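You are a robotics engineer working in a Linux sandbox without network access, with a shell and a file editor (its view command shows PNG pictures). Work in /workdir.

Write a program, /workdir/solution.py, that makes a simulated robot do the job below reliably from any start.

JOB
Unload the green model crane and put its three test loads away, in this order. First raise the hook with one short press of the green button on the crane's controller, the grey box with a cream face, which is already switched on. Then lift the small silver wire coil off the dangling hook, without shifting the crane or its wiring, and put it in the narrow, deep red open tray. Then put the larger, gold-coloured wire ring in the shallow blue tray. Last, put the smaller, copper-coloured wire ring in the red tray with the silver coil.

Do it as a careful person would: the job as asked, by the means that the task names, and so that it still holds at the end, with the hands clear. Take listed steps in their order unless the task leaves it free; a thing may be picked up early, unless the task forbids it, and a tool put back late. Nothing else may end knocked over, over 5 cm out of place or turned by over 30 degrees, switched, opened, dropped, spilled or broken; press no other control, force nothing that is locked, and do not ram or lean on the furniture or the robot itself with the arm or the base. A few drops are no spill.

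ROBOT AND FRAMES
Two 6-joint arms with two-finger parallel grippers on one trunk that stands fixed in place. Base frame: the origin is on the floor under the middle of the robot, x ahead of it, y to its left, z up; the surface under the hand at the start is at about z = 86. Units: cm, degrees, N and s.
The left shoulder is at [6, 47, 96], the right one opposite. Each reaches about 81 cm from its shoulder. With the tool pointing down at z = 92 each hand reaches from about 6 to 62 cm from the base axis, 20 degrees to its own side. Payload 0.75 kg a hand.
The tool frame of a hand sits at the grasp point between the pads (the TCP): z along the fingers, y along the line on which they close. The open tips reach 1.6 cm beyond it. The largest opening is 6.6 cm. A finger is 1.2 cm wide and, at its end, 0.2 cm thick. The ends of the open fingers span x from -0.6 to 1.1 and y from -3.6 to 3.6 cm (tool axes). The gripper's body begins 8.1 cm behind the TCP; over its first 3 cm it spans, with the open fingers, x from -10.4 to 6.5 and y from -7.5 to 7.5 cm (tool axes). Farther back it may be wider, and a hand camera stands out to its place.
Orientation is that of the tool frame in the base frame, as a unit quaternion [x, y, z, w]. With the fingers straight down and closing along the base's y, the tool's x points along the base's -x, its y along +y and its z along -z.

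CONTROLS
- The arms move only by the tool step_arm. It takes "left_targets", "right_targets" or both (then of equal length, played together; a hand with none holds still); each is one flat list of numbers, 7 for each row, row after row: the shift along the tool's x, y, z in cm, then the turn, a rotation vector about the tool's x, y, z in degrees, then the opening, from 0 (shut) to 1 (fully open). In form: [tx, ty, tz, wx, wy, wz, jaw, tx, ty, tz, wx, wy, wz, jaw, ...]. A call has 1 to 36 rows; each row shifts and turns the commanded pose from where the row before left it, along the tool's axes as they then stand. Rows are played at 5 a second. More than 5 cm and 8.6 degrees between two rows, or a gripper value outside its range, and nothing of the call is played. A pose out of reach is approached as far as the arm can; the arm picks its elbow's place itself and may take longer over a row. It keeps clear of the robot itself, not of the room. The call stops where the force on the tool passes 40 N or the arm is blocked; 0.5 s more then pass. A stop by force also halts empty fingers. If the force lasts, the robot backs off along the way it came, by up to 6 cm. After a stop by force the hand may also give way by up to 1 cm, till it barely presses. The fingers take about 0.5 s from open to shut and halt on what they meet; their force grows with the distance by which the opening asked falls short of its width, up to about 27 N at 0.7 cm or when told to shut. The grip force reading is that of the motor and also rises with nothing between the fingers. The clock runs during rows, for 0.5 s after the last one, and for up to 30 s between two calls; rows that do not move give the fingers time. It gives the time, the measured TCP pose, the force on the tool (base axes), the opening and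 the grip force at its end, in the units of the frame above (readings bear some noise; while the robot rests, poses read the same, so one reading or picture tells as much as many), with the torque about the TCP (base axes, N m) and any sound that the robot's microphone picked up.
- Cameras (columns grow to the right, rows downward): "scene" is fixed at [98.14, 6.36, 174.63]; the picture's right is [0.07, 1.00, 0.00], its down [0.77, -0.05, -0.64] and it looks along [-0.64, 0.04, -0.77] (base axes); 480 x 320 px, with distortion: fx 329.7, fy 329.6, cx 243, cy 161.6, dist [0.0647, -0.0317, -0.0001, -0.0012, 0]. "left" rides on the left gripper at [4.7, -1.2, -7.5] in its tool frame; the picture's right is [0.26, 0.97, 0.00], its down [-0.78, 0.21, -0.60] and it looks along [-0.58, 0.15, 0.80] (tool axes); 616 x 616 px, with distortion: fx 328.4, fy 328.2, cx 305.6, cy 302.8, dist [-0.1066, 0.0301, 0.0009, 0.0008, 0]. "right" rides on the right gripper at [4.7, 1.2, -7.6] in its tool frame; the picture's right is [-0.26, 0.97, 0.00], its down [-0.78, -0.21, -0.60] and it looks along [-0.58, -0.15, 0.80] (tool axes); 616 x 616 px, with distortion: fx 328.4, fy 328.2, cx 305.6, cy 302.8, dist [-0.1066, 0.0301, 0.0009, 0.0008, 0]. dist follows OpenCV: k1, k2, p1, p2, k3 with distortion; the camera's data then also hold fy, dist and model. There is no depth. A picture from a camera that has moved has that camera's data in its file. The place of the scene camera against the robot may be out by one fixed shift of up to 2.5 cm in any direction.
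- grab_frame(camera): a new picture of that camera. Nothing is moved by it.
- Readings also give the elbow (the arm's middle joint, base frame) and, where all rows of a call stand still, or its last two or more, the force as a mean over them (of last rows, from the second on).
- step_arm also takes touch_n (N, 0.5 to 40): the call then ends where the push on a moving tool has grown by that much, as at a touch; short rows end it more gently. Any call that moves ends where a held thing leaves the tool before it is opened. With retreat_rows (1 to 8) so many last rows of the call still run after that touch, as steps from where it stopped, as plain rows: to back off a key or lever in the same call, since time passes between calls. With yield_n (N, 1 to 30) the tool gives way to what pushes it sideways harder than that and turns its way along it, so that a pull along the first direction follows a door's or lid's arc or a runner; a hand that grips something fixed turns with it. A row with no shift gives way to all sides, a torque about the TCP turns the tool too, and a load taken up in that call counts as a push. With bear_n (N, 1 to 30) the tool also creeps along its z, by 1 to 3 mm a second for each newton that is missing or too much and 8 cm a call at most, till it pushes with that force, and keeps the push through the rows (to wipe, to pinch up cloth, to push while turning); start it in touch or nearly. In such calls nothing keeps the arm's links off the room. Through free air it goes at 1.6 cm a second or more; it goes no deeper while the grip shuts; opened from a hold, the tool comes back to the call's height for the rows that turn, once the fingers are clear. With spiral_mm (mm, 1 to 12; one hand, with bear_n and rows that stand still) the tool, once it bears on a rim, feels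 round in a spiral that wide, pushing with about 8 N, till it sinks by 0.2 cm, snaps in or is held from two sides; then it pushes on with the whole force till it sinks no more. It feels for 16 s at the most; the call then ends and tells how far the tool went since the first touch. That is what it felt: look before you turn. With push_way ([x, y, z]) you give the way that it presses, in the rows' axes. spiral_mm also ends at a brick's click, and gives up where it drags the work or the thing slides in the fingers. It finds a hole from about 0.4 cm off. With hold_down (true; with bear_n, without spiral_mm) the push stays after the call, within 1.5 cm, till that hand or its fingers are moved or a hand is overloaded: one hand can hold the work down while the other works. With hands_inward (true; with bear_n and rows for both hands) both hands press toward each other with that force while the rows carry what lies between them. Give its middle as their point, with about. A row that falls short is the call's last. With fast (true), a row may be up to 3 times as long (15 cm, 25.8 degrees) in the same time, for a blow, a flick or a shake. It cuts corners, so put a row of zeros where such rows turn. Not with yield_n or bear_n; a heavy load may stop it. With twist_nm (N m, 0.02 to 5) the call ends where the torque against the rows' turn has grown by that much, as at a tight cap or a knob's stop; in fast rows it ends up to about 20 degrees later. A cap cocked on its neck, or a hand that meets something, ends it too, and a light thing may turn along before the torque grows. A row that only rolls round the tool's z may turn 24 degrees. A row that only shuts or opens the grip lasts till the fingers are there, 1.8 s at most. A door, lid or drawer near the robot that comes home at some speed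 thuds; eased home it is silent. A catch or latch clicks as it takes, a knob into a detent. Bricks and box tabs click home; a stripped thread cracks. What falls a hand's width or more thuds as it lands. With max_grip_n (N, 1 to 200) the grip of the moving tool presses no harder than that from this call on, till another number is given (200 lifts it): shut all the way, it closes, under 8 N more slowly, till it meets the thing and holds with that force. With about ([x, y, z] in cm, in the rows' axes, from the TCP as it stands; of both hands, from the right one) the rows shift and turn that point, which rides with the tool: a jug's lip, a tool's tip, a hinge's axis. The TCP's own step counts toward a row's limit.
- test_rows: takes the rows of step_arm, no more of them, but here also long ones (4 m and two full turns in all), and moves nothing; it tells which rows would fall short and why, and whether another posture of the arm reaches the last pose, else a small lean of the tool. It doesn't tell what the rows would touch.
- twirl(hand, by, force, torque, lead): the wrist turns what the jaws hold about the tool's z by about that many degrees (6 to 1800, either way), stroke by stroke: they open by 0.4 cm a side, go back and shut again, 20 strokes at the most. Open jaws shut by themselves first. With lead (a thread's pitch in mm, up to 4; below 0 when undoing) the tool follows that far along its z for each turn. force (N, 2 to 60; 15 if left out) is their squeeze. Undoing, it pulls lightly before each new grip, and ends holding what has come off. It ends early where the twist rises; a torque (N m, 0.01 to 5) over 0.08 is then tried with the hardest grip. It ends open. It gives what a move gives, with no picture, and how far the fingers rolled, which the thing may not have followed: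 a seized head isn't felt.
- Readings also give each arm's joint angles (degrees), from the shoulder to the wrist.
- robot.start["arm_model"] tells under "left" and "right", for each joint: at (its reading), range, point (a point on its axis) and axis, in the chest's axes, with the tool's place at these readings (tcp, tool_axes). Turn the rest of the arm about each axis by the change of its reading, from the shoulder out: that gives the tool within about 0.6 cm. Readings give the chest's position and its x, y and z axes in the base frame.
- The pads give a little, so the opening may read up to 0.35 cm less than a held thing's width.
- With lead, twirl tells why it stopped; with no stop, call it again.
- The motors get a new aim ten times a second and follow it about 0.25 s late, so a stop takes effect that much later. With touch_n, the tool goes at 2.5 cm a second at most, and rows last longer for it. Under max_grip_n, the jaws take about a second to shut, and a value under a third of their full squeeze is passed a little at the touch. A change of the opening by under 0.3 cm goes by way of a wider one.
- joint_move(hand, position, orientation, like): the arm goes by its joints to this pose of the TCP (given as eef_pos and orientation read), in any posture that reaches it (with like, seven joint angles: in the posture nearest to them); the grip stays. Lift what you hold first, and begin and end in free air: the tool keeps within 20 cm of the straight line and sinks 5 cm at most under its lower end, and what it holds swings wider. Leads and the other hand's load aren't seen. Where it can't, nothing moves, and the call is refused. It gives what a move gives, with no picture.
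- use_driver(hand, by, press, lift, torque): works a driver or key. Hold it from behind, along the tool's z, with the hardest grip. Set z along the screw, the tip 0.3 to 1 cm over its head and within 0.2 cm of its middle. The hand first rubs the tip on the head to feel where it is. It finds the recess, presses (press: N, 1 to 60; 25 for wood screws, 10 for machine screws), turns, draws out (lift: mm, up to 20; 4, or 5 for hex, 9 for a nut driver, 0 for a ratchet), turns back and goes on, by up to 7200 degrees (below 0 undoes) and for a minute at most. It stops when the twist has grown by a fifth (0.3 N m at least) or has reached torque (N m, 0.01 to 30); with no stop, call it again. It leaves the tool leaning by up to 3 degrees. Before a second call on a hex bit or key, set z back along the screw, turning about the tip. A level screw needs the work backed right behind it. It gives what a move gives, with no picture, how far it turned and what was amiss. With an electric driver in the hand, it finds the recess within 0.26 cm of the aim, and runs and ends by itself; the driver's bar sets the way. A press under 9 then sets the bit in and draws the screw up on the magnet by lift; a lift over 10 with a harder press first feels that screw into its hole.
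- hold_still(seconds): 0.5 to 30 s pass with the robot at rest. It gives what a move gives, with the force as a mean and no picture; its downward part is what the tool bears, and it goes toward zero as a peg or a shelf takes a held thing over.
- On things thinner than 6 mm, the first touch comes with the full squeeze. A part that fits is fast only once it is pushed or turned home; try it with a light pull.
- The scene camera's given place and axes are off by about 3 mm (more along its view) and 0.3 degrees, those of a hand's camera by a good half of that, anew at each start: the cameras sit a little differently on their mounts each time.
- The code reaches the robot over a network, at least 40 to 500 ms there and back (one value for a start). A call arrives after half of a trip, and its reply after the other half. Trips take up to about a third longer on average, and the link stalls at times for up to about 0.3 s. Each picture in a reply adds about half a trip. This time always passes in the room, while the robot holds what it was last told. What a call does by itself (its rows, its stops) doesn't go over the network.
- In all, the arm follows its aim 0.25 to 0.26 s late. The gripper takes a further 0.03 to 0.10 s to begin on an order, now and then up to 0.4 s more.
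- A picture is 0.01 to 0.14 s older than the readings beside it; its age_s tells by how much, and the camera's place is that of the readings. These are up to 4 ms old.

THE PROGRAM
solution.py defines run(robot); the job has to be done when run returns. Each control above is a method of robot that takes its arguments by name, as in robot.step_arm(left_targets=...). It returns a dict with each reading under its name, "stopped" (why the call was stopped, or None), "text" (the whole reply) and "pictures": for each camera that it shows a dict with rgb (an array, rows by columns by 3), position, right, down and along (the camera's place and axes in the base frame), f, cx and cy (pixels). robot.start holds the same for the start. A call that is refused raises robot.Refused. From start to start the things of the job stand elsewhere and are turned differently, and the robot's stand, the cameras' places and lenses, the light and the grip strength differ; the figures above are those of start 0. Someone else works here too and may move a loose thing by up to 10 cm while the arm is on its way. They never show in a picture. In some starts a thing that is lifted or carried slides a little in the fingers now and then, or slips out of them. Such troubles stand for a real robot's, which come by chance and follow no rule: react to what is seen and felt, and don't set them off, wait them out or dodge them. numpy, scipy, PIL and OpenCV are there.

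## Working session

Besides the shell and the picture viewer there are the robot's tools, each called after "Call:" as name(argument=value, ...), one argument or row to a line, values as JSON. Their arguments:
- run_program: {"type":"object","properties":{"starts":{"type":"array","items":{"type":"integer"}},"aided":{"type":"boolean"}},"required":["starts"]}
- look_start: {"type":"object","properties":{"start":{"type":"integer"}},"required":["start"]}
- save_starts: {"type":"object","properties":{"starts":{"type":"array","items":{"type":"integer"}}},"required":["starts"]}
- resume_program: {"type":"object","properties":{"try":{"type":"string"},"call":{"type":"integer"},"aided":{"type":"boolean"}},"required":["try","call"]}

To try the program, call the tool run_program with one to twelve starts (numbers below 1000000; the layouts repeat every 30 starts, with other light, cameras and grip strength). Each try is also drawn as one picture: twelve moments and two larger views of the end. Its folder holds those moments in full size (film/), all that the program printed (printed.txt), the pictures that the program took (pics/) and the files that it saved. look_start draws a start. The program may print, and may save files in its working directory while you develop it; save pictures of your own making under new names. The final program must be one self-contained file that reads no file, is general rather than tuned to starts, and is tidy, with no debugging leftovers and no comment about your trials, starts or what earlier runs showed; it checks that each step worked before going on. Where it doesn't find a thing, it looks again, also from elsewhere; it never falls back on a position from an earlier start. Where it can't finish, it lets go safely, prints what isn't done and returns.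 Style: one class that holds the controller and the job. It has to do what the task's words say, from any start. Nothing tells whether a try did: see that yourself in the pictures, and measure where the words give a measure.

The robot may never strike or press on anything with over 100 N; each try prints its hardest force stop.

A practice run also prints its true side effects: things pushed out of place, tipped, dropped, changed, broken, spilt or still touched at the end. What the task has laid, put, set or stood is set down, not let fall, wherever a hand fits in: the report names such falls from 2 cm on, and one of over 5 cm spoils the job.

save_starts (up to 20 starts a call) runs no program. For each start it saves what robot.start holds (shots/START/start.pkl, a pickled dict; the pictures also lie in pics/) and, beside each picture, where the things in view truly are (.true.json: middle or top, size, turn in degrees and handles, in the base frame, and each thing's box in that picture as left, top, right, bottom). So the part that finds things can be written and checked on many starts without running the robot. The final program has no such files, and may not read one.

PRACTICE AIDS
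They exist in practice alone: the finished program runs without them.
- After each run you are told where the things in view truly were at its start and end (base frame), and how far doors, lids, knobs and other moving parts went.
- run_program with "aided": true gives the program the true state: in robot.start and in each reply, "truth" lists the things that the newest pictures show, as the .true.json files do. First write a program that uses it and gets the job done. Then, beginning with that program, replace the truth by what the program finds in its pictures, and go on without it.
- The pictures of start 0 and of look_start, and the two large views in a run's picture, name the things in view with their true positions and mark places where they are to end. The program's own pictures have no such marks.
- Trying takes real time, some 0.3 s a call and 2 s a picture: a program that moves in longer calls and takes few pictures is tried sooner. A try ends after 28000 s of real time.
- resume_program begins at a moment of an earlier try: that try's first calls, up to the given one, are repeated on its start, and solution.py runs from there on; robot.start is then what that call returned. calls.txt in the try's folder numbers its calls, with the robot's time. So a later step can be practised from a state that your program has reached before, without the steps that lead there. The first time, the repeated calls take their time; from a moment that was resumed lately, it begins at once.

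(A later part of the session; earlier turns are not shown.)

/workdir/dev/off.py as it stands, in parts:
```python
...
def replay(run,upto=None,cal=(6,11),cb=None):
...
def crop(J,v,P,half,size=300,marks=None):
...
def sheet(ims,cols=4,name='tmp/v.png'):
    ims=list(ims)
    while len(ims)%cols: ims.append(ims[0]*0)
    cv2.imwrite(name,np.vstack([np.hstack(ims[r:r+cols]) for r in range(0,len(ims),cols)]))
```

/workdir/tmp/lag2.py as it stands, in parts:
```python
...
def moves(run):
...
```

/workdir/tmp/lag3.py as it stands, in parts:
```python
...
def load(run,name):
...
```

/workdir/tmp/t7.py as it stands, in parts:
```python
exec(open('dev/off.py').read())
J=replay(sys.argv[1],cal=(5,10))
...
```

View /workdir/tmp/v.png

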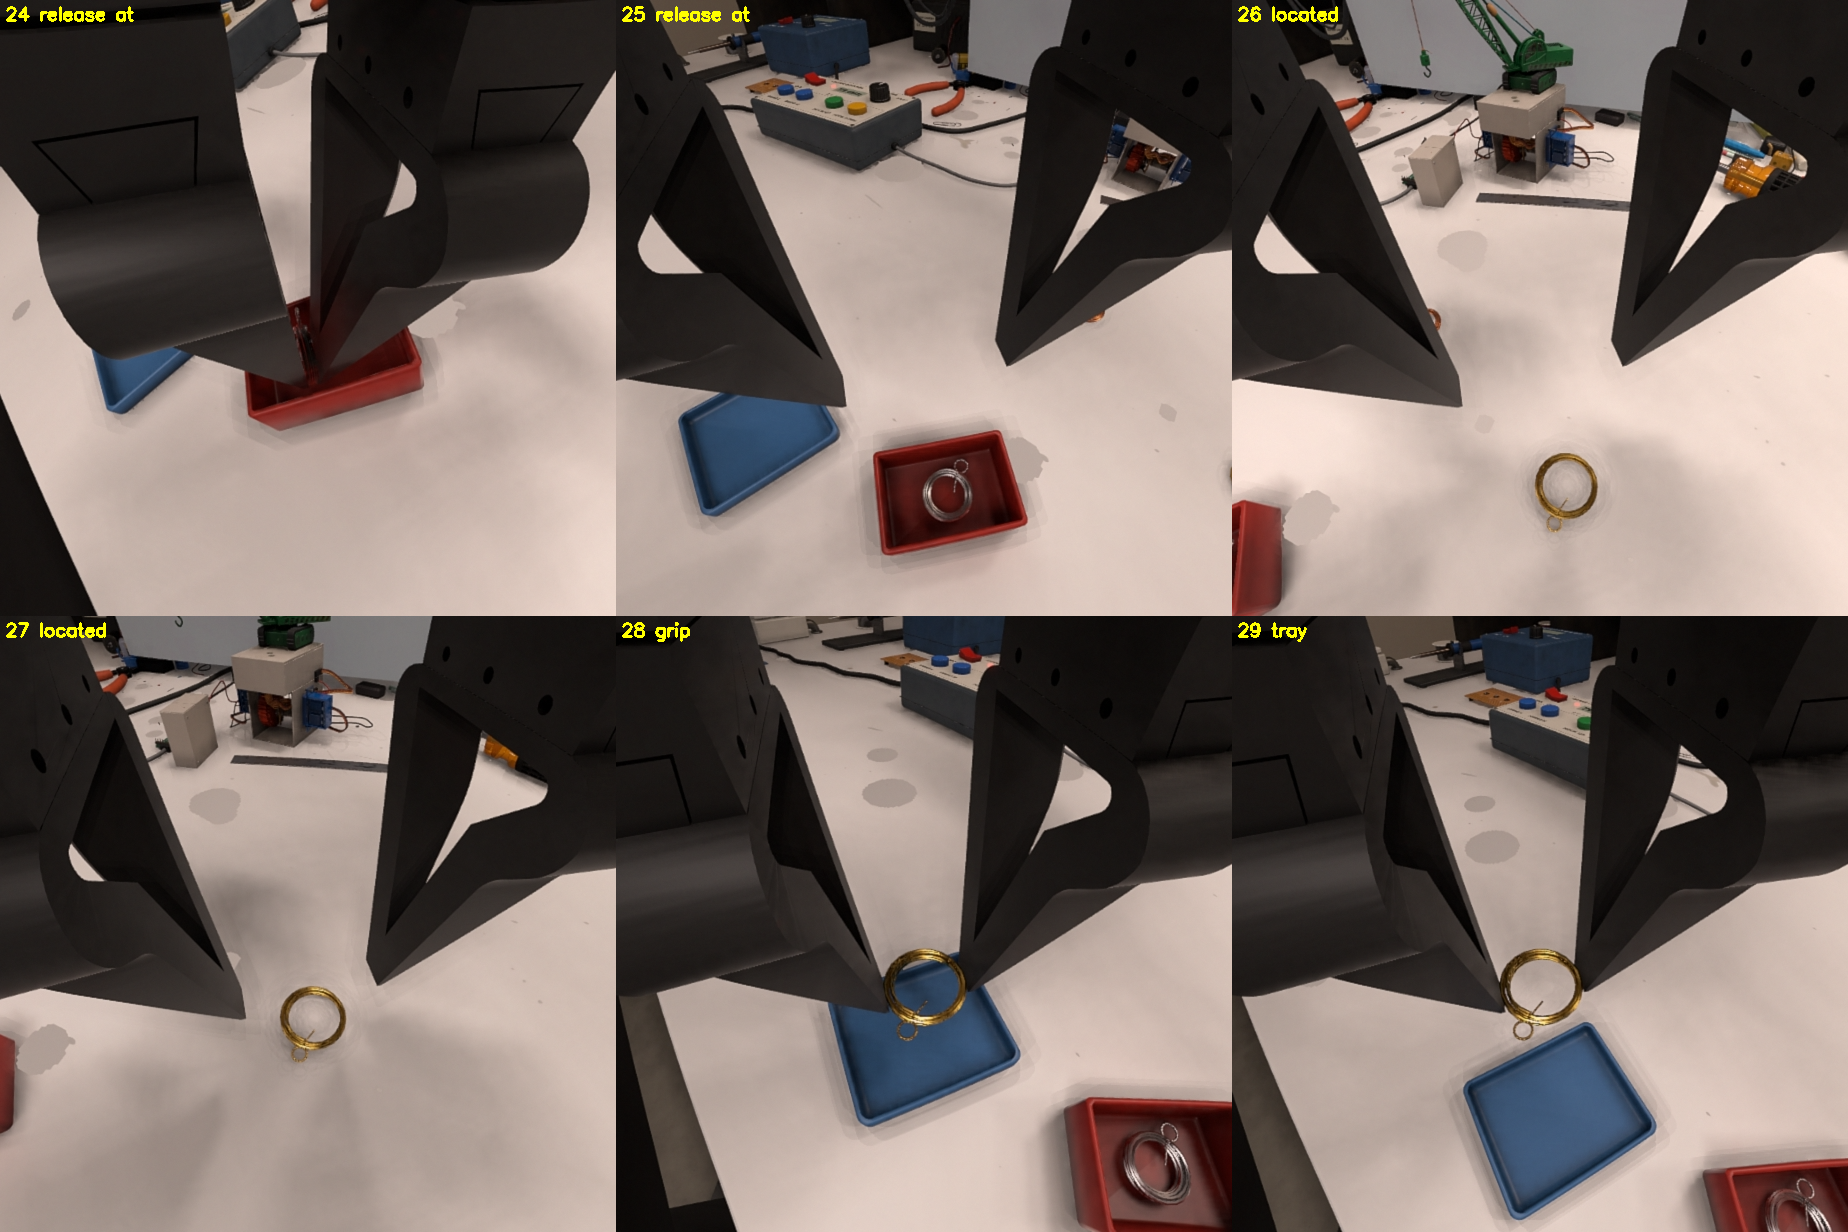

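```bash
cd /workdir; python - <<'EOF'
import pickle
for run in('011_start1','011_start10'):
  L=pickle.load(open(f'runs/{run}/log.pkl','rb'))
  for i in range(21,31):
    for t in L[i]['reply']['truth']:
        if t['name'] in('solder coil',) or (t['name']=='brass wire coil' and i>27): print(i,L[i]['tag'],{k:v for k,v in t.items() if k not in('box','size')})
M=pickle.load(open('runs/011_start10/moves.pkl','rb'))
for tag,kw,r in M:
    if tag in('tray','touch','pick'): print(tag,r['time_s'],r['right_eef_pos'],r['right_force'],r['right_gripper_width'],r['right_grip_force'])
print(M[-1][2]['text'])
EOF
cat > tmp/t8.py <<'EOF'
exec(open('dev/off.py').read())
J=replay('011_start1',cal=(5,10),upto=30)
v=J.all
sheet([crop(J,v[25],np.array([34.3,-10.9,86.5]),3.2,500),crop(J,v[24],np.array([34.3,-10.9,86.5]),3.2,500),crop(J,v[29],np.array([31.3,-2.7,86.5]),4,500)],3)
EOF
python tmp/t8.py
```

```text
21 rise {'name': 'solder coil', 'centre': [62.3, -5.5, 92.9], 'yaw': -118.0, 'tilt': 0, 'foot_top_z': [91.6, 94.2]}
22 grip {'name': 'solder coil', 'centre': [60.4, -5.9, 93.7], 'yaw': -117.0, 'tilt': 1, 'foot_top_z': [92.4, 94.9]}
23 grip {'name': 'solder coil', 'centre': [34.7, -10.7, 90.6], 'yaw': -106.0, 'tilt': 54, 'foot_top_z': [89.1, 92.2]}
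24 release at {'name': 'solder coil', 'centre': [34.7, -10.4, 87.5], 'yaw': -106.0, 'tilt': 54, 'foot_top_z': [86.0, 89.1]}
25 release at {'name': 'solder coil', 'centre': [35.3, -11.0, 86.6], 'yaw': -81.0, 'tilt': 90, 'foot_top_z': [86.4, 86.7]}
26 located {'name': 'solder coil', 'centre': [35.3, -11.0, 86.6], 'yaw': -81.0, 'tilt': 90, 'foot_top_z': [86.4, 86.7]}
27 located {'name': 'solder coil', 'centre': [35.3, -11.0, 86.6], 'yaw': -81.0, 'tilt': 90, 'foot_top_z': [86.4, 86.7]}
28 grip {'name': 'solder coil', 'centre': [35.3, -11.0, 86.6], 'yaw': -81.0, 'tilt': 90, 'foot_top_z': [86.4, 86.7]}
28 grip {'name': 'brass wire coil', 'centre': [32.2, -2.8, 89.5], 'yaw': -59.0, 'tilt': 90, 'foot_top_z': [89.3, 89.7]}
29 tray {'name': 'solder coil', 'centre': [35.3, -11.0, 86.6], 'yaw': -81.0, 'tilt': 90, 'foot_top_z': [86.4, 86.7]}
29 tray {'name': 'brass wire coil', 'centre': [33.3, -0.6, 91.6], 'yaw': -65.0, 'tilt': 92, 'foot_top_z': [91.3, 91.8]}
30 grip {'name': 'solder coil', 'centre': [35.3, -11.0, 86.6], 'yaw': -81.0, 'tilt': 90, 'foot_top_z': [86.4, 86.7]}
30 grip {'name': 'brass wire coil', 'centre': [31.9, -2.8, 89.3], 'yaw': -58.0, 'tilt': 90, 'foot_top_z': [89.1, 89.4]}
21 rise {'name': 'solder coil', 'centre': [62.3, -10.5, 92.8], 'yaw': -118.0, 'tilt': 0, 'foot_top_z': [91.5, 94.1]}
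22 grip {'name': 'solder coil', 'centre': [60.5, -10.8, 93.9], 'yaw': -117.0, 'tilt': 1, 'foot_top_z': [92.6, 95.2]}
23 grip {'name': 'solder coil', 'centre': [36.4, 5.8, 90.7], 'yaw': -144.0, 'tilt': 40, 'foot_top_z': [89.1, 92.3]}
24 grip {'name': 'solder coil', 'centre': [36.6, 5.0, 89.5], 'yaw': -145.0, 'tilt': 42, 'foot_top_z': [87.9, 91.1]}
25 release at {'name': 'solder coil', 'centre': [36.6, 5.0, 87.5], 'yaw': -146.0, 'tilt': 40, 'foot_top_z': [85.9, 89.1]}
26 release at {'name': 'solder coil', 'centre': [35.9, 5.4, 86.6], 'yaw': -159.0, 'tilt': 90, 'foot_top_z': [86.4, 86.7]}
27 located {'name': 'solder coil', 'centre': [35.9, 5.4, 86.6], 'yaw': -159.0, 'tilt': 90, 'foot_top_z': [86.4, 86.7]}
28 located {'name': 'solder coil', 'centre': [35.9, 5.4, 86.6], 'yaw': -159.0, 'tilt': 90, 'foot_top_z': [86.4, 86.7]}
28 located {'name': 'brass wire coil', 'centre': [42.7, -27.0, 86.2], 'yaw': -90.0, 'tilt': 90, 'foot_top_z': [86.0, 86.3]}
29 grip {'name': 'solder coil', 'centre': [35.9, 5.4, 86.6], 'yaw': -159.0, 'tilt': 90, 'foot_top_z': [86.4, 86.7]}
29 grip {'name': 'brass wire coil', 'centre': [30.7, -9.6, 89.5], 'yaw': -74.0, 'tilt': 90, 'foot_top_z': [89.3, 89.7]}
30 tray {'name': 'solder coil', 'centre': [35.9, 5.4, 86.6], 'yaw': -159.0, 'tilt': 90, 'foot_top_z': [86.4, 86.7]}
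30 tray {'name': 'brass wire coil', 'centre': [32.0, -7.3, 91.4], 'yaw': -80.0, 'tilt': 92, 'foot_top_z': [91.2, 91.7]}
tray 128.0 [35.55, 5.63, 88.88] [-7.3, -20.3, -3.2] 0.33 10.3
tray 129.6 [35.57, 5.65, 88.86] [2.4, 7.0, 3.2] 0.33 10.4
tray 131.3 [35.48, 5.5, 88.88] [-8.1, -17.1, -2.6] 0.33 10.1
tray 132.8 [35.5, 5.51, 88.84] [-6.4, -14.8, -0.1] 0.33 10.2
pick 154.6 [43.31, -26.65, 88.48] [7.4, 3.8, 1.1] 4.0 0.0
pick 156.6 [43.29, -26.6, 87.55] [8.4, 5.0, 16.4] 4.0 0.0
touch 161.3 [43.2, -26.45, 87.54] [0.8, 2.6, 13.2] 2.46 8.2
tray 171.1 [32.44, -6.56, 92.64] [2.0, 0.9, -1.7] 2.41 9.0
tray 176.0 [32.95, -6.44, 92.74] [1.1, 2.3, -0.7] 2.41 8.5
tray 181.2 [32.96, -6.44, 92.81] [-3.9, -5.9, -4.3] 2.41 9.2
tray 186.2 [32.96, -6.44, 92.78] [1.5, 1.0, -1.0] 2.41 8.9
tray 191.3 [33.06, -6.36, 92.77] [2.2, 1.7, -0.4] 2.41 9.4
time_s: 191.3
left_eef_pos: [30.23, 36.95, 106.97]
left_orientation: [0.035, 0.997, -0.056, 0.042]
left_force: [1.0, -0.4, 0.3]
left_wrist_torque: [0.02, 0.0, 0.04]
left_gripper_width: 5.06
left_grip_force: 0.0
left_joint angles: [18.9, -22.7, 0.0, 111.2, 4.8, 85.0, 14.6]
left_elbow: [0.45, 49.04, 126.04]
right_eef_pos: [33.06, -6.36, 92.77]
right_orientation: [-0.471, 0.881, -0.019, 0.041]
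right_force: [2.2, 1.7, -0.4]
right_wrist_torque: [0.01, 0.09, -0.03]
right_gripper_width: 2.41
right_grip_force: 9.4
right_joint angles: [58.1, 26.5, 0.0, 78.0, -4.4, 72.6, 3.0]
right_elbow: [15.81, -31.05, 119.98]
right joints allow a turn about the tool's z of: [170.0, -170.0]
chest position: [0.01, -0.02, 96.01]
chest axes: [[1.0, 0.0, 0.0], [0.0, 1.0, 0.0], [0.0, 0.0, 1.0]]
```

View /workdir/tmp/v.png

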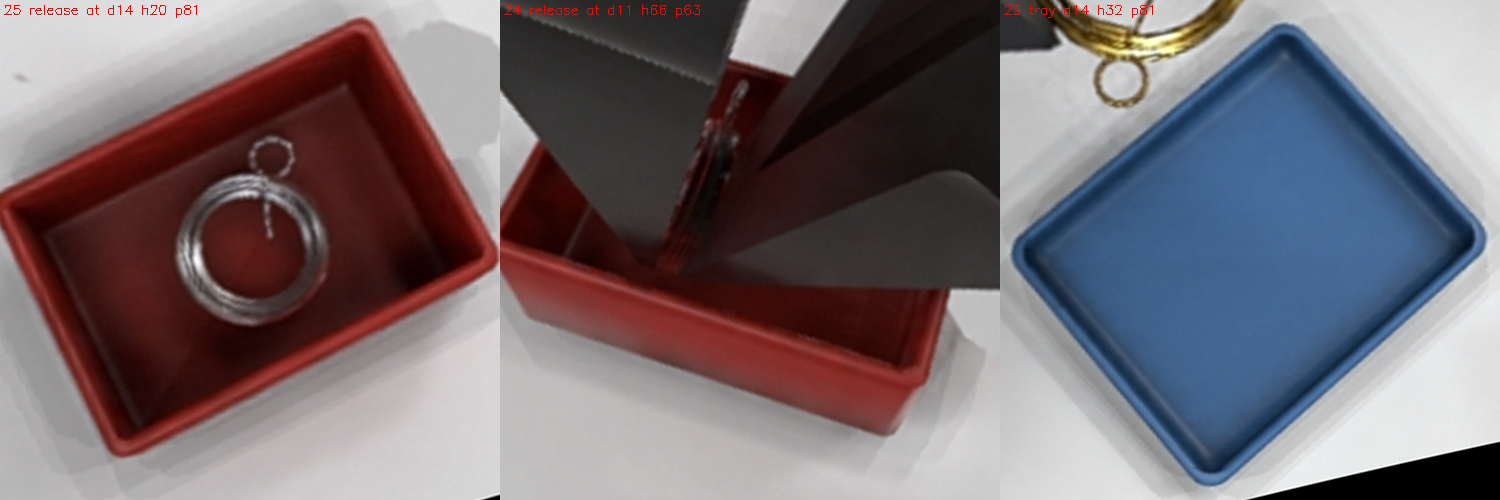

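```bash
cd /workdir; ls; ls src dev tmp runs 2>/dev/null | head -120; wc -l src/*.py dev/*.py
```

```text
dev
pics
runs
shots
solution.py
src
start0
tmp
dev:
build.py
cam.py
ex1.py
ex2.py
ex3.py
ex4.py
ex5.py
ex6.py
ex7.py
ex8.py
exlib.py
kin.py
off.py
rec.py
sfm.py

runs:
003_start11
004_start1
005_start1
006_start1
006_start10
006_start31
007_start1
008_start13
008_start24
008_start27
008_start3
008_start4
008_start8
009_start1
009_start27
010_start1
011_start1
011_start10

src:
p0_head.py
p1_arm.py
p2_map.py
p3_find.py
p4_plan.py
p5_job.py

tmp:
a.py
all0.png
all1.png
b.py
c.py
col.py
d.py
e.py
f.py
g.py
gp.py
h.py
h2.py
lag.py
lag2.py
lag3.py
s0.png
s0c.png
sheet.py
state.pkl
t1.py
t2.py
t3.py
t4.py
t5.py
t6.py
t7.py
t8.py
v.png
  113 src/p0_head.py
  193 src/p1_arm.py
  284 src/p2_map.py
  200 src/p3_find.py
  169 src/p4_plan.py
  319 src/p5_job.py
    7 dev/build.py
   15 dev/cam.py
   16 dev/ex1.py
   16 dev/ex2.py
   16 dev/ex3.py
   27 dev/ex4.py
   23 dev/ex5.py
   43 dev/ex6.py
   68 dev/ex7.py
   12 dev/ex8.py
   56 dev/exlib.py
   31 dev/kin.py
   38 dev/off.py
   17 dev/rec.py
   67 dev/sfm.py
 1730 total
```

```bash
cd /workdir; cat src/p0_head.py src/p1_arm.py
```

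```text
"""Raise the model crane's hook, unhook its coil and put the three wire loads into their trays.

The arms' readings are degrees off, so every picture of a hand camera goes into a bundle
adjustment that maps the bench and learns each arm's error. All things are found in these
pictures, in the frame of that map. Lengths are in cm and angles in degrees; a pose is a pair
(position, rotation matrix) of the tool.
"""
from itertools import combinations, product
from types import SimpleNamespace

import cv2
import numpy as np
from scipy.ndimage import center_of_mass, find_objects, label, map_coordinates
from scipy.optimize import least_squares
from scipy.sparse import coo_matrix
from scipy.sparse.csgraph import connected_components
from scipy.spatial import ConvexHull, cKDTree
from scipy.spatial.transform import Rotation

BENCH = 86.0                    # the map is laid so that the bench top has this height
UP = np.array([0.0, 0.0, 1.0])
JOINTS = [0, 1, 3, 4, 5, 6]     # the readings that belong to real joints
FULL_OPENING = 6.6
TIP_Z, TIP_FAR, TIP_NEAR = 1.6, -0.17, 0.82     # the fingers' end edge in the tool frame

# The hand behind the fingers, as boxes in the tool frame: x from, x to, half width, z from, z to.
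HAND = np.array([(-3, 3, 7.6, -12, -8.1), (-3.5, 3.5, 3.5, -24, -12),
                 (-10.6, -3, 3.5, -16, -9.5), (2, 6.6, 2.6, -9.5, -6.2)])

# Shapes of the things of the job: trays as (length, width, height), loads by their radius.
TRAYS = {"red": (5.0, 3.4, 2.0), "blue": (6.0, 5.0, 0.8)}
TRAY_WALL, TRAY_CORNER = 0.15, 0.25
LOADS = {"silver": 1.0, "gold": 1.3, "copper": 1.1}
LOAD_THICKNESS, EYE_RADIUS = 0.3, 0.26
BUTTON_RADIUS, BUTTON_HEIGHT, BLOCK_RADIUS = 0.72, 0.6, 0.36
COIL_BELOW_BLOCK = 2.4          # from the middle of the green hook block to that of the coil
HOOK_SHANK = np.array([(-0.12, -0.62), (-0.17, -0.66), (-0.21, -0.71)])    # (to the opening, up)
GRIP_FORCE = 10

# Where the hands look over the bench from: x, y, z, heading and pitch.
STATIONS = {
    "right": [(30, -24, 104, 0, 88), (24, -20, 103, 35, 90), (28, -9, 104, 50, 85),
              (32, -6, 104, 5, 70), (35, -17, 102, 25, 80), (37, -27, 103, 45, 65)],
    "left": [(30, 38, 107, -10, 85), (28, 24, 104, -50, 85), (37, 20, 104, -15, 72),
             (37, 34, 101, -35, 55), (43, 28, 102, -55, 72)]}


def rot(vector):
    """Rotation matrix of a rotation vector."""
    return Rotation.from_rotvec(vector, degrees=True).as_matrix()


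def rotvec(matrix):
    """Rotation vector of a rotation matrix."""
    return Rotation.from_matrix(matrix).as_rotvec(degrees=True)


def skew(v):
    """Cross product matrices of vectors."""
    return np.cross(np.eye(3), np.asarray(v)[..., None, :])


def level(heading):
    """Horizontal unit vectors for headings."""
    angle = np.radians(heading)
    return np.stack([np.cos(angle), np.sin(angle), 0 * angle], -1)


def heading_of(vector):
    return np.degrees(np.arctan2(vector[1], vector[0]))


def wrap(angle):
    return (angle + 180) % 360 - 180


def aim(heading, pitch):
    """Tool orientation with level jaws, pointing along a heading and pitch degrees down."""
    z = level(heading) * np.cos(np.radians(pitch)) - UP * np.sin(np.radians(pitch))
    y = level(heading + 90)
    return np.stack([np.cross(y, z), y, z], 1)


def box_distance(beyond):
    """Signed distance from a box, given by how far points lie beyond it along each axis."""
    return np.linalg.norm(np.maximum(beyond, 0), axis=-1) + np.minimum(beyond.max(-1), 0)


def blend(a, b, share):
    """The pose that lies a share of the way from pose a to pose b."""
    return a[0] + share * (b[0] - a[0]), rot(share * rotvec(b[1] @ a[1].T)) @ a[1]


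def apart(a, b):
    """Distance and angle between two poses."""
    return np.linalg.norm(b[0] - a[0]), np.linalg.norm(rotvec(b[1] @ a[1].T))


class CraneJob:
    """The controller of both arms, the perception and the steps of the job."""

    def __init__(self, robot):
        self.robot = robot
        self.now = robot.start
        self.left, self.right = self.load_arm("left"), self.load_arm("right")
        self.views = []
        self.matches = {}
        self.cloud = np.zeros((0, 3))
        self.things = {}
        self.held = None
        self.hook_heading = None
        self.coil_hangs = True

    # ---------------------------------------------------------------- kinematics

    def load_arm(self, name):
        """Collect the model, the camera and the control state of one arm."""
        start = self.robot.start
        model, picture = start["arm_model"][name], start["pictures"][name]
        chest = np.array(start["chest position"])
        axes = np.array(model["axis"])[JOINTS]
        arm = SimpleNamespace(
            name=name, zero=np.array(model["at"])[JOINTS], limits=np.array(model["range"])[JOINTS],
            points=np.array(model["point"])[JOINTS] + chest,
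            axes=axes / np.linalg.norm(axes, axis=1)[:, None],
            home=(np.array(model["tcp"]) + chest, rot(rotvec(np.transpose(model["tool_axes"])))),
            lens=np.array([[picture["f"], 0, picture["cx"]],
                           [0, picture["fy"], picture["cy"]], [0, 0, 1]]),
            dist=np.array(picture["dist"], float), opening=FULL_OPENING, learnt=None, masks={})
        position, turn = self.reading(arm)
        camera = rot(rotvec(np.stack([picture[k] for k in ("right", "down", "along")], 1)))
        arm.mount = (turn.T @ (picture["position"] - position), turn.T @ camera)
        rows, columns = picture["rgb"].shape[:2]
        pixels = np.dstack(np.meshgrid(np.arange(columns), np.arange(rows)))
        arm.pixel_rays = self.undistort(arm, pixels).reshape(rows, columns, 3)
        self.forget_command(arm)
        return arm

    def reading(self, arm):
        """The pose that the motors report."""
        return (np.array(self.now[arm.name + "_eef_pos"], float),
                Rotation.from_quat(self.now[arm.name + "_orientation"]).as_matrix())

    def joints(self, arm):
        coarse = np.array(self.now[arm.name + "_joint angles"])[JOINTS]
        fine = self.inverse(arm, self.reading(arm), coarse)
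        return fine if fine is not None and np.abs(fine - coarse).max() < 1 else coarse

    def width(self, arm):
        return self.now[arm.name + "_gripper_width"]

    @staticmethod
    def forward(arm, q):
        """Tool pose, Jacobian, and each joint's place and link rotation at joint angles q."""
        turn, shift, places, links = np.eye(3), np.zeros(3), [], []
        for point, joint in zip(arm.points, rot(arm.axes * (q - arm.zero)[:, None])):
            places.append(turn @ point + shift)
            shift = shift + turn @ (point - joint @ point)
            turn = turn @ joint
            links.append(turn)
        places, links = np.array(places), np.array(links)
        position = turn @ arm.home[0] + shift
        axes = np.einsum("nij,nj->ni", links, arm.axes)
        jacobian = np.vstack([np.radians(np.cross(axes, position - places)).T, axes.T])
        return (position, turn @ arm.home[1]), jacobian, places, links

    def inverse(self, arm, pose, q):
        """Joint angles near q at which the motors report the pose, or None."""
        for _ in range(30):
            (position, turn), jacobian = self.forward(arm, q)[:2]
            miss = np.r_[pose[0] - position, rotvec(pose[1] @ turn.T)]
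            if np.abs(miss).max() < 2e-3:
                return q
            step = np.linalg.solve(jacobian.T @ jacobian + 1e-5 * np.eye(6), jacobian.T @ miss)
            q = np.clip(q + step * min(1, 25 / np.abs(step).max()), *arm.limits.T)
        return None

    def bearing(self, arm, position):
        """Heading from the arm's shoulder to a place."""
        return heading_of(position - arm.points[1])

    def reaches(self, arm, pose):
        """Whether the pose can be held with a bent elbow and the wrist off its dead point."""
        wrist = pose[0] - np.linalg.norm(arm.home[0] - arm.points[4]) * pose[1][:, 2]
        forearm = np.linalg.norm(arm.points[4] - arm.points[2])
        upper = np.linalg.norm(arm.points[2] - arm.points[1])
        if np.linalg.norm(wrist - arm.points[1]) > upper + forearm - 1.7:
            return False
        q = arm.zero.copy()
        q[0] += arm.axes[0, 2] * wrap(self.bearing(arm, wrist) - self.bearing(arm, arm.home[0]))
        q[5] = 0
        q = self.inverse(arm, pose, q)
        return q is not None and q[4] > 12 and abs(q[3]) < 100 and abs(q[5]) < 140

    # ---------------------------------------------------------------- error of the readings

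    def error_basis(self, arm, q):
        """Pose errors (shift, turn) of one standard deviation from each fault of the arm."""
        (position, _), jacobian, places, links = self.forward(arm, q)
        shift = np.vstack([np.eye(3), np.zeros((3, 3))])
        turns = [np.vstack([np.radians(skew(place - position)), np.eye(3)]) for place in places]
        bends = [0.2 * turn @ link for turn, link in zip(turns[1:], links)]
        return np.hstack([2.0 * jacobian, 0.8 * shift, turns[0], 0.3 * shift @ links[-1]] + bends)

    @staticmethod
    def error_covariance(basis_a, q_a, basis_b, q_b):
        """Covariance of pose errors: the faults above and a small part that varies smoothly."""
        nearness = np.exp(-0.5 * ((q_a[:, None] - q_b[None]) ** 2).sum(2) / 11.0 ** 2)
        return basis_a @ basis_b.T + np.kron(nearness, np.diag(np.repeat([0.05, 0.09], 3) ** 2))

    def error_at(self, arm, q):
        if arm.learnt is None:
            return np.zeros(6)
        basis, known_q, weights = arm.learnt
        return self.error_covariance(self.error_basis(arm, q), q[None], basis, known_q) @ weights

    def pose(self, arm):
        """Where the tool truly is."""
        position, turn = self.reading(arm)
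        error = self.error_at(arm, self.joints(arm))
        return position + error[:3], rot(error[3:]) @ turn

    def joints_for(self, arm, pose, q):
        """Joint angles near q that truly bring the tool to the pose."""
        for _ in range(2):
            error = self.error_at(arm, q)
            q = self.inverse(arm, (pose[0] - error[:3], rot(-error[3:]) @ pose[1]), q)
            if q is None:
                raise RuntimeError(f"the {arm.name} arm cannot reach {pose[0].round(1)}")
        return q

    # ---------------------------------------------------------------- motion

    def forget_command(self, arm):
        """Take the reading as a first guess of the commanded pose, at the start and after a stop."""
        arm.command, arm.way, arm.doubt = self.reading(arm), np.zeros(6), 0.7 ** 2

    def lag(self, arm, q, way):
        """How far friction and weight hold each joint off its command (way: -1, 0 or 1)."""
        (position, turn), _, places, _ = self.forward(arm, q)
        lever = np.linalg.norm((position - 10 * turn[:, 2] - places[1])[:2])
        falling = np.array([0.08, 0.05 * lever - 0.75, 0.45, 0.1, 0.25, 0.18])
        rising = np.array([-0.08, -0.52, -0.28, -0.1, 0.0, -0.18])
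        return (falling * (1 - way) + rising * (1 + way)) / 2

    def play(self, arm, commands, **options):
        """Send commanded poses, one a row; a call that ends early raises InterruptedError."""
        rows = []
        for command in commands:
            start = arm.command
            length, angle = apart(start, command)
            count = int(max(length / 4.9, angle / 8.4)) + 1
            for k in range(count):
                (p, turn), arm.command = arm.command, blend(start, command, (k + 1) / count)
                rows.append(np.r_[turn.T @ (arm.command[0] - p), rotvec(turn.T @ arm.command[1]),
                                  arm.opening / FULL_OPENING])
        for k in range(0, len(rows), 36):
            targets = {arm.name + "_targets": np.ravel(rows[k:k + 36]).tolist()}
            self.now = self.robot.step_arm(**targets, **options)
            if self.now["stopped"] or "out of reach" in self.now["text"]:
                self.forget_command(arm)
                raise InterruptedError(self.now["stopped"] or "a pose was out of reach")

    def glide(self, arm, *goals, speed=2.2, free=True):
        """Move through true poses in straight lines, at most speed cm a row.

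        Each joint is commanded ahead by its lag. A move in free air ends with the command
        in the middle of the friction's dead band, where the arm does not creep; where the arm
        then rests tells more exactly what the command is.
        """
        q, start, commands = self.joints(arm), self.pose(arm), []
        for goal in goals:
            length, angle = apart(start, goal)
            count = int(1.3 * max(length / speed, angle / 6.5)) + 1
            shares = np.arange(1, count + 1) / count
            for share in (shares + (1 - np.cos(np.pi * shares)) / 2) / 2:
                before, q = q, self.joints_for(arm, blend(start, goal, share), q)
                arm.way = np.where(np.abs(q - before) > 0.04, np.sign(q - before), arm.way)
                commands.append(self.forward(arm, q - self.lag(arm, q, arm.way))[0])
            start = goal
        commands.append(commands[-1])
        if free:
            arm.way = np.zeros(6)
            rest = q - self.lag(arm, q, arm.way)
            commands += [commands[-1], self.forward(arm, rest)[0]]
        arm.doubt += 0.05 ** 2 + (0.006 * apart(arm.command, commands[-1])[0]) ** 2
        self.play(arm, commands)
        if free:
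            gain = arm.doubt / (arm.doubt + 0.18 ** 2)
            arm.command = self.forward(arm, rest + gain * np.clip(self.joints(arm) - q, -2, 2))[0]
            arm.doubt *= 1 - gain

    def settle(self, arm, goal, tolerance=0.12, speed=0.6):
        """Move to a pose and correct until the tool is within the tolerance of it."""
        for attempt in range(7):
            distance, angle = apart(self.pose(arm), goal)
            if distance < tolerance * (1 + attempt / 6) and angle < 1.5:
                return
            self.glide(arm, goal, speed=speed)
        if apart(self.pose(arm), goal)[0] > 4 * tolerance:
            raise InterruptedError(f"the {arm.name} hand did not arrive")

    def set_opening(self, arm, opening, rows=2, **options):
        arm.opening = float(np.clip(opening, 0, FULL_OPENING))
        self.play(arm, [arm.command] * rows, **options)
```

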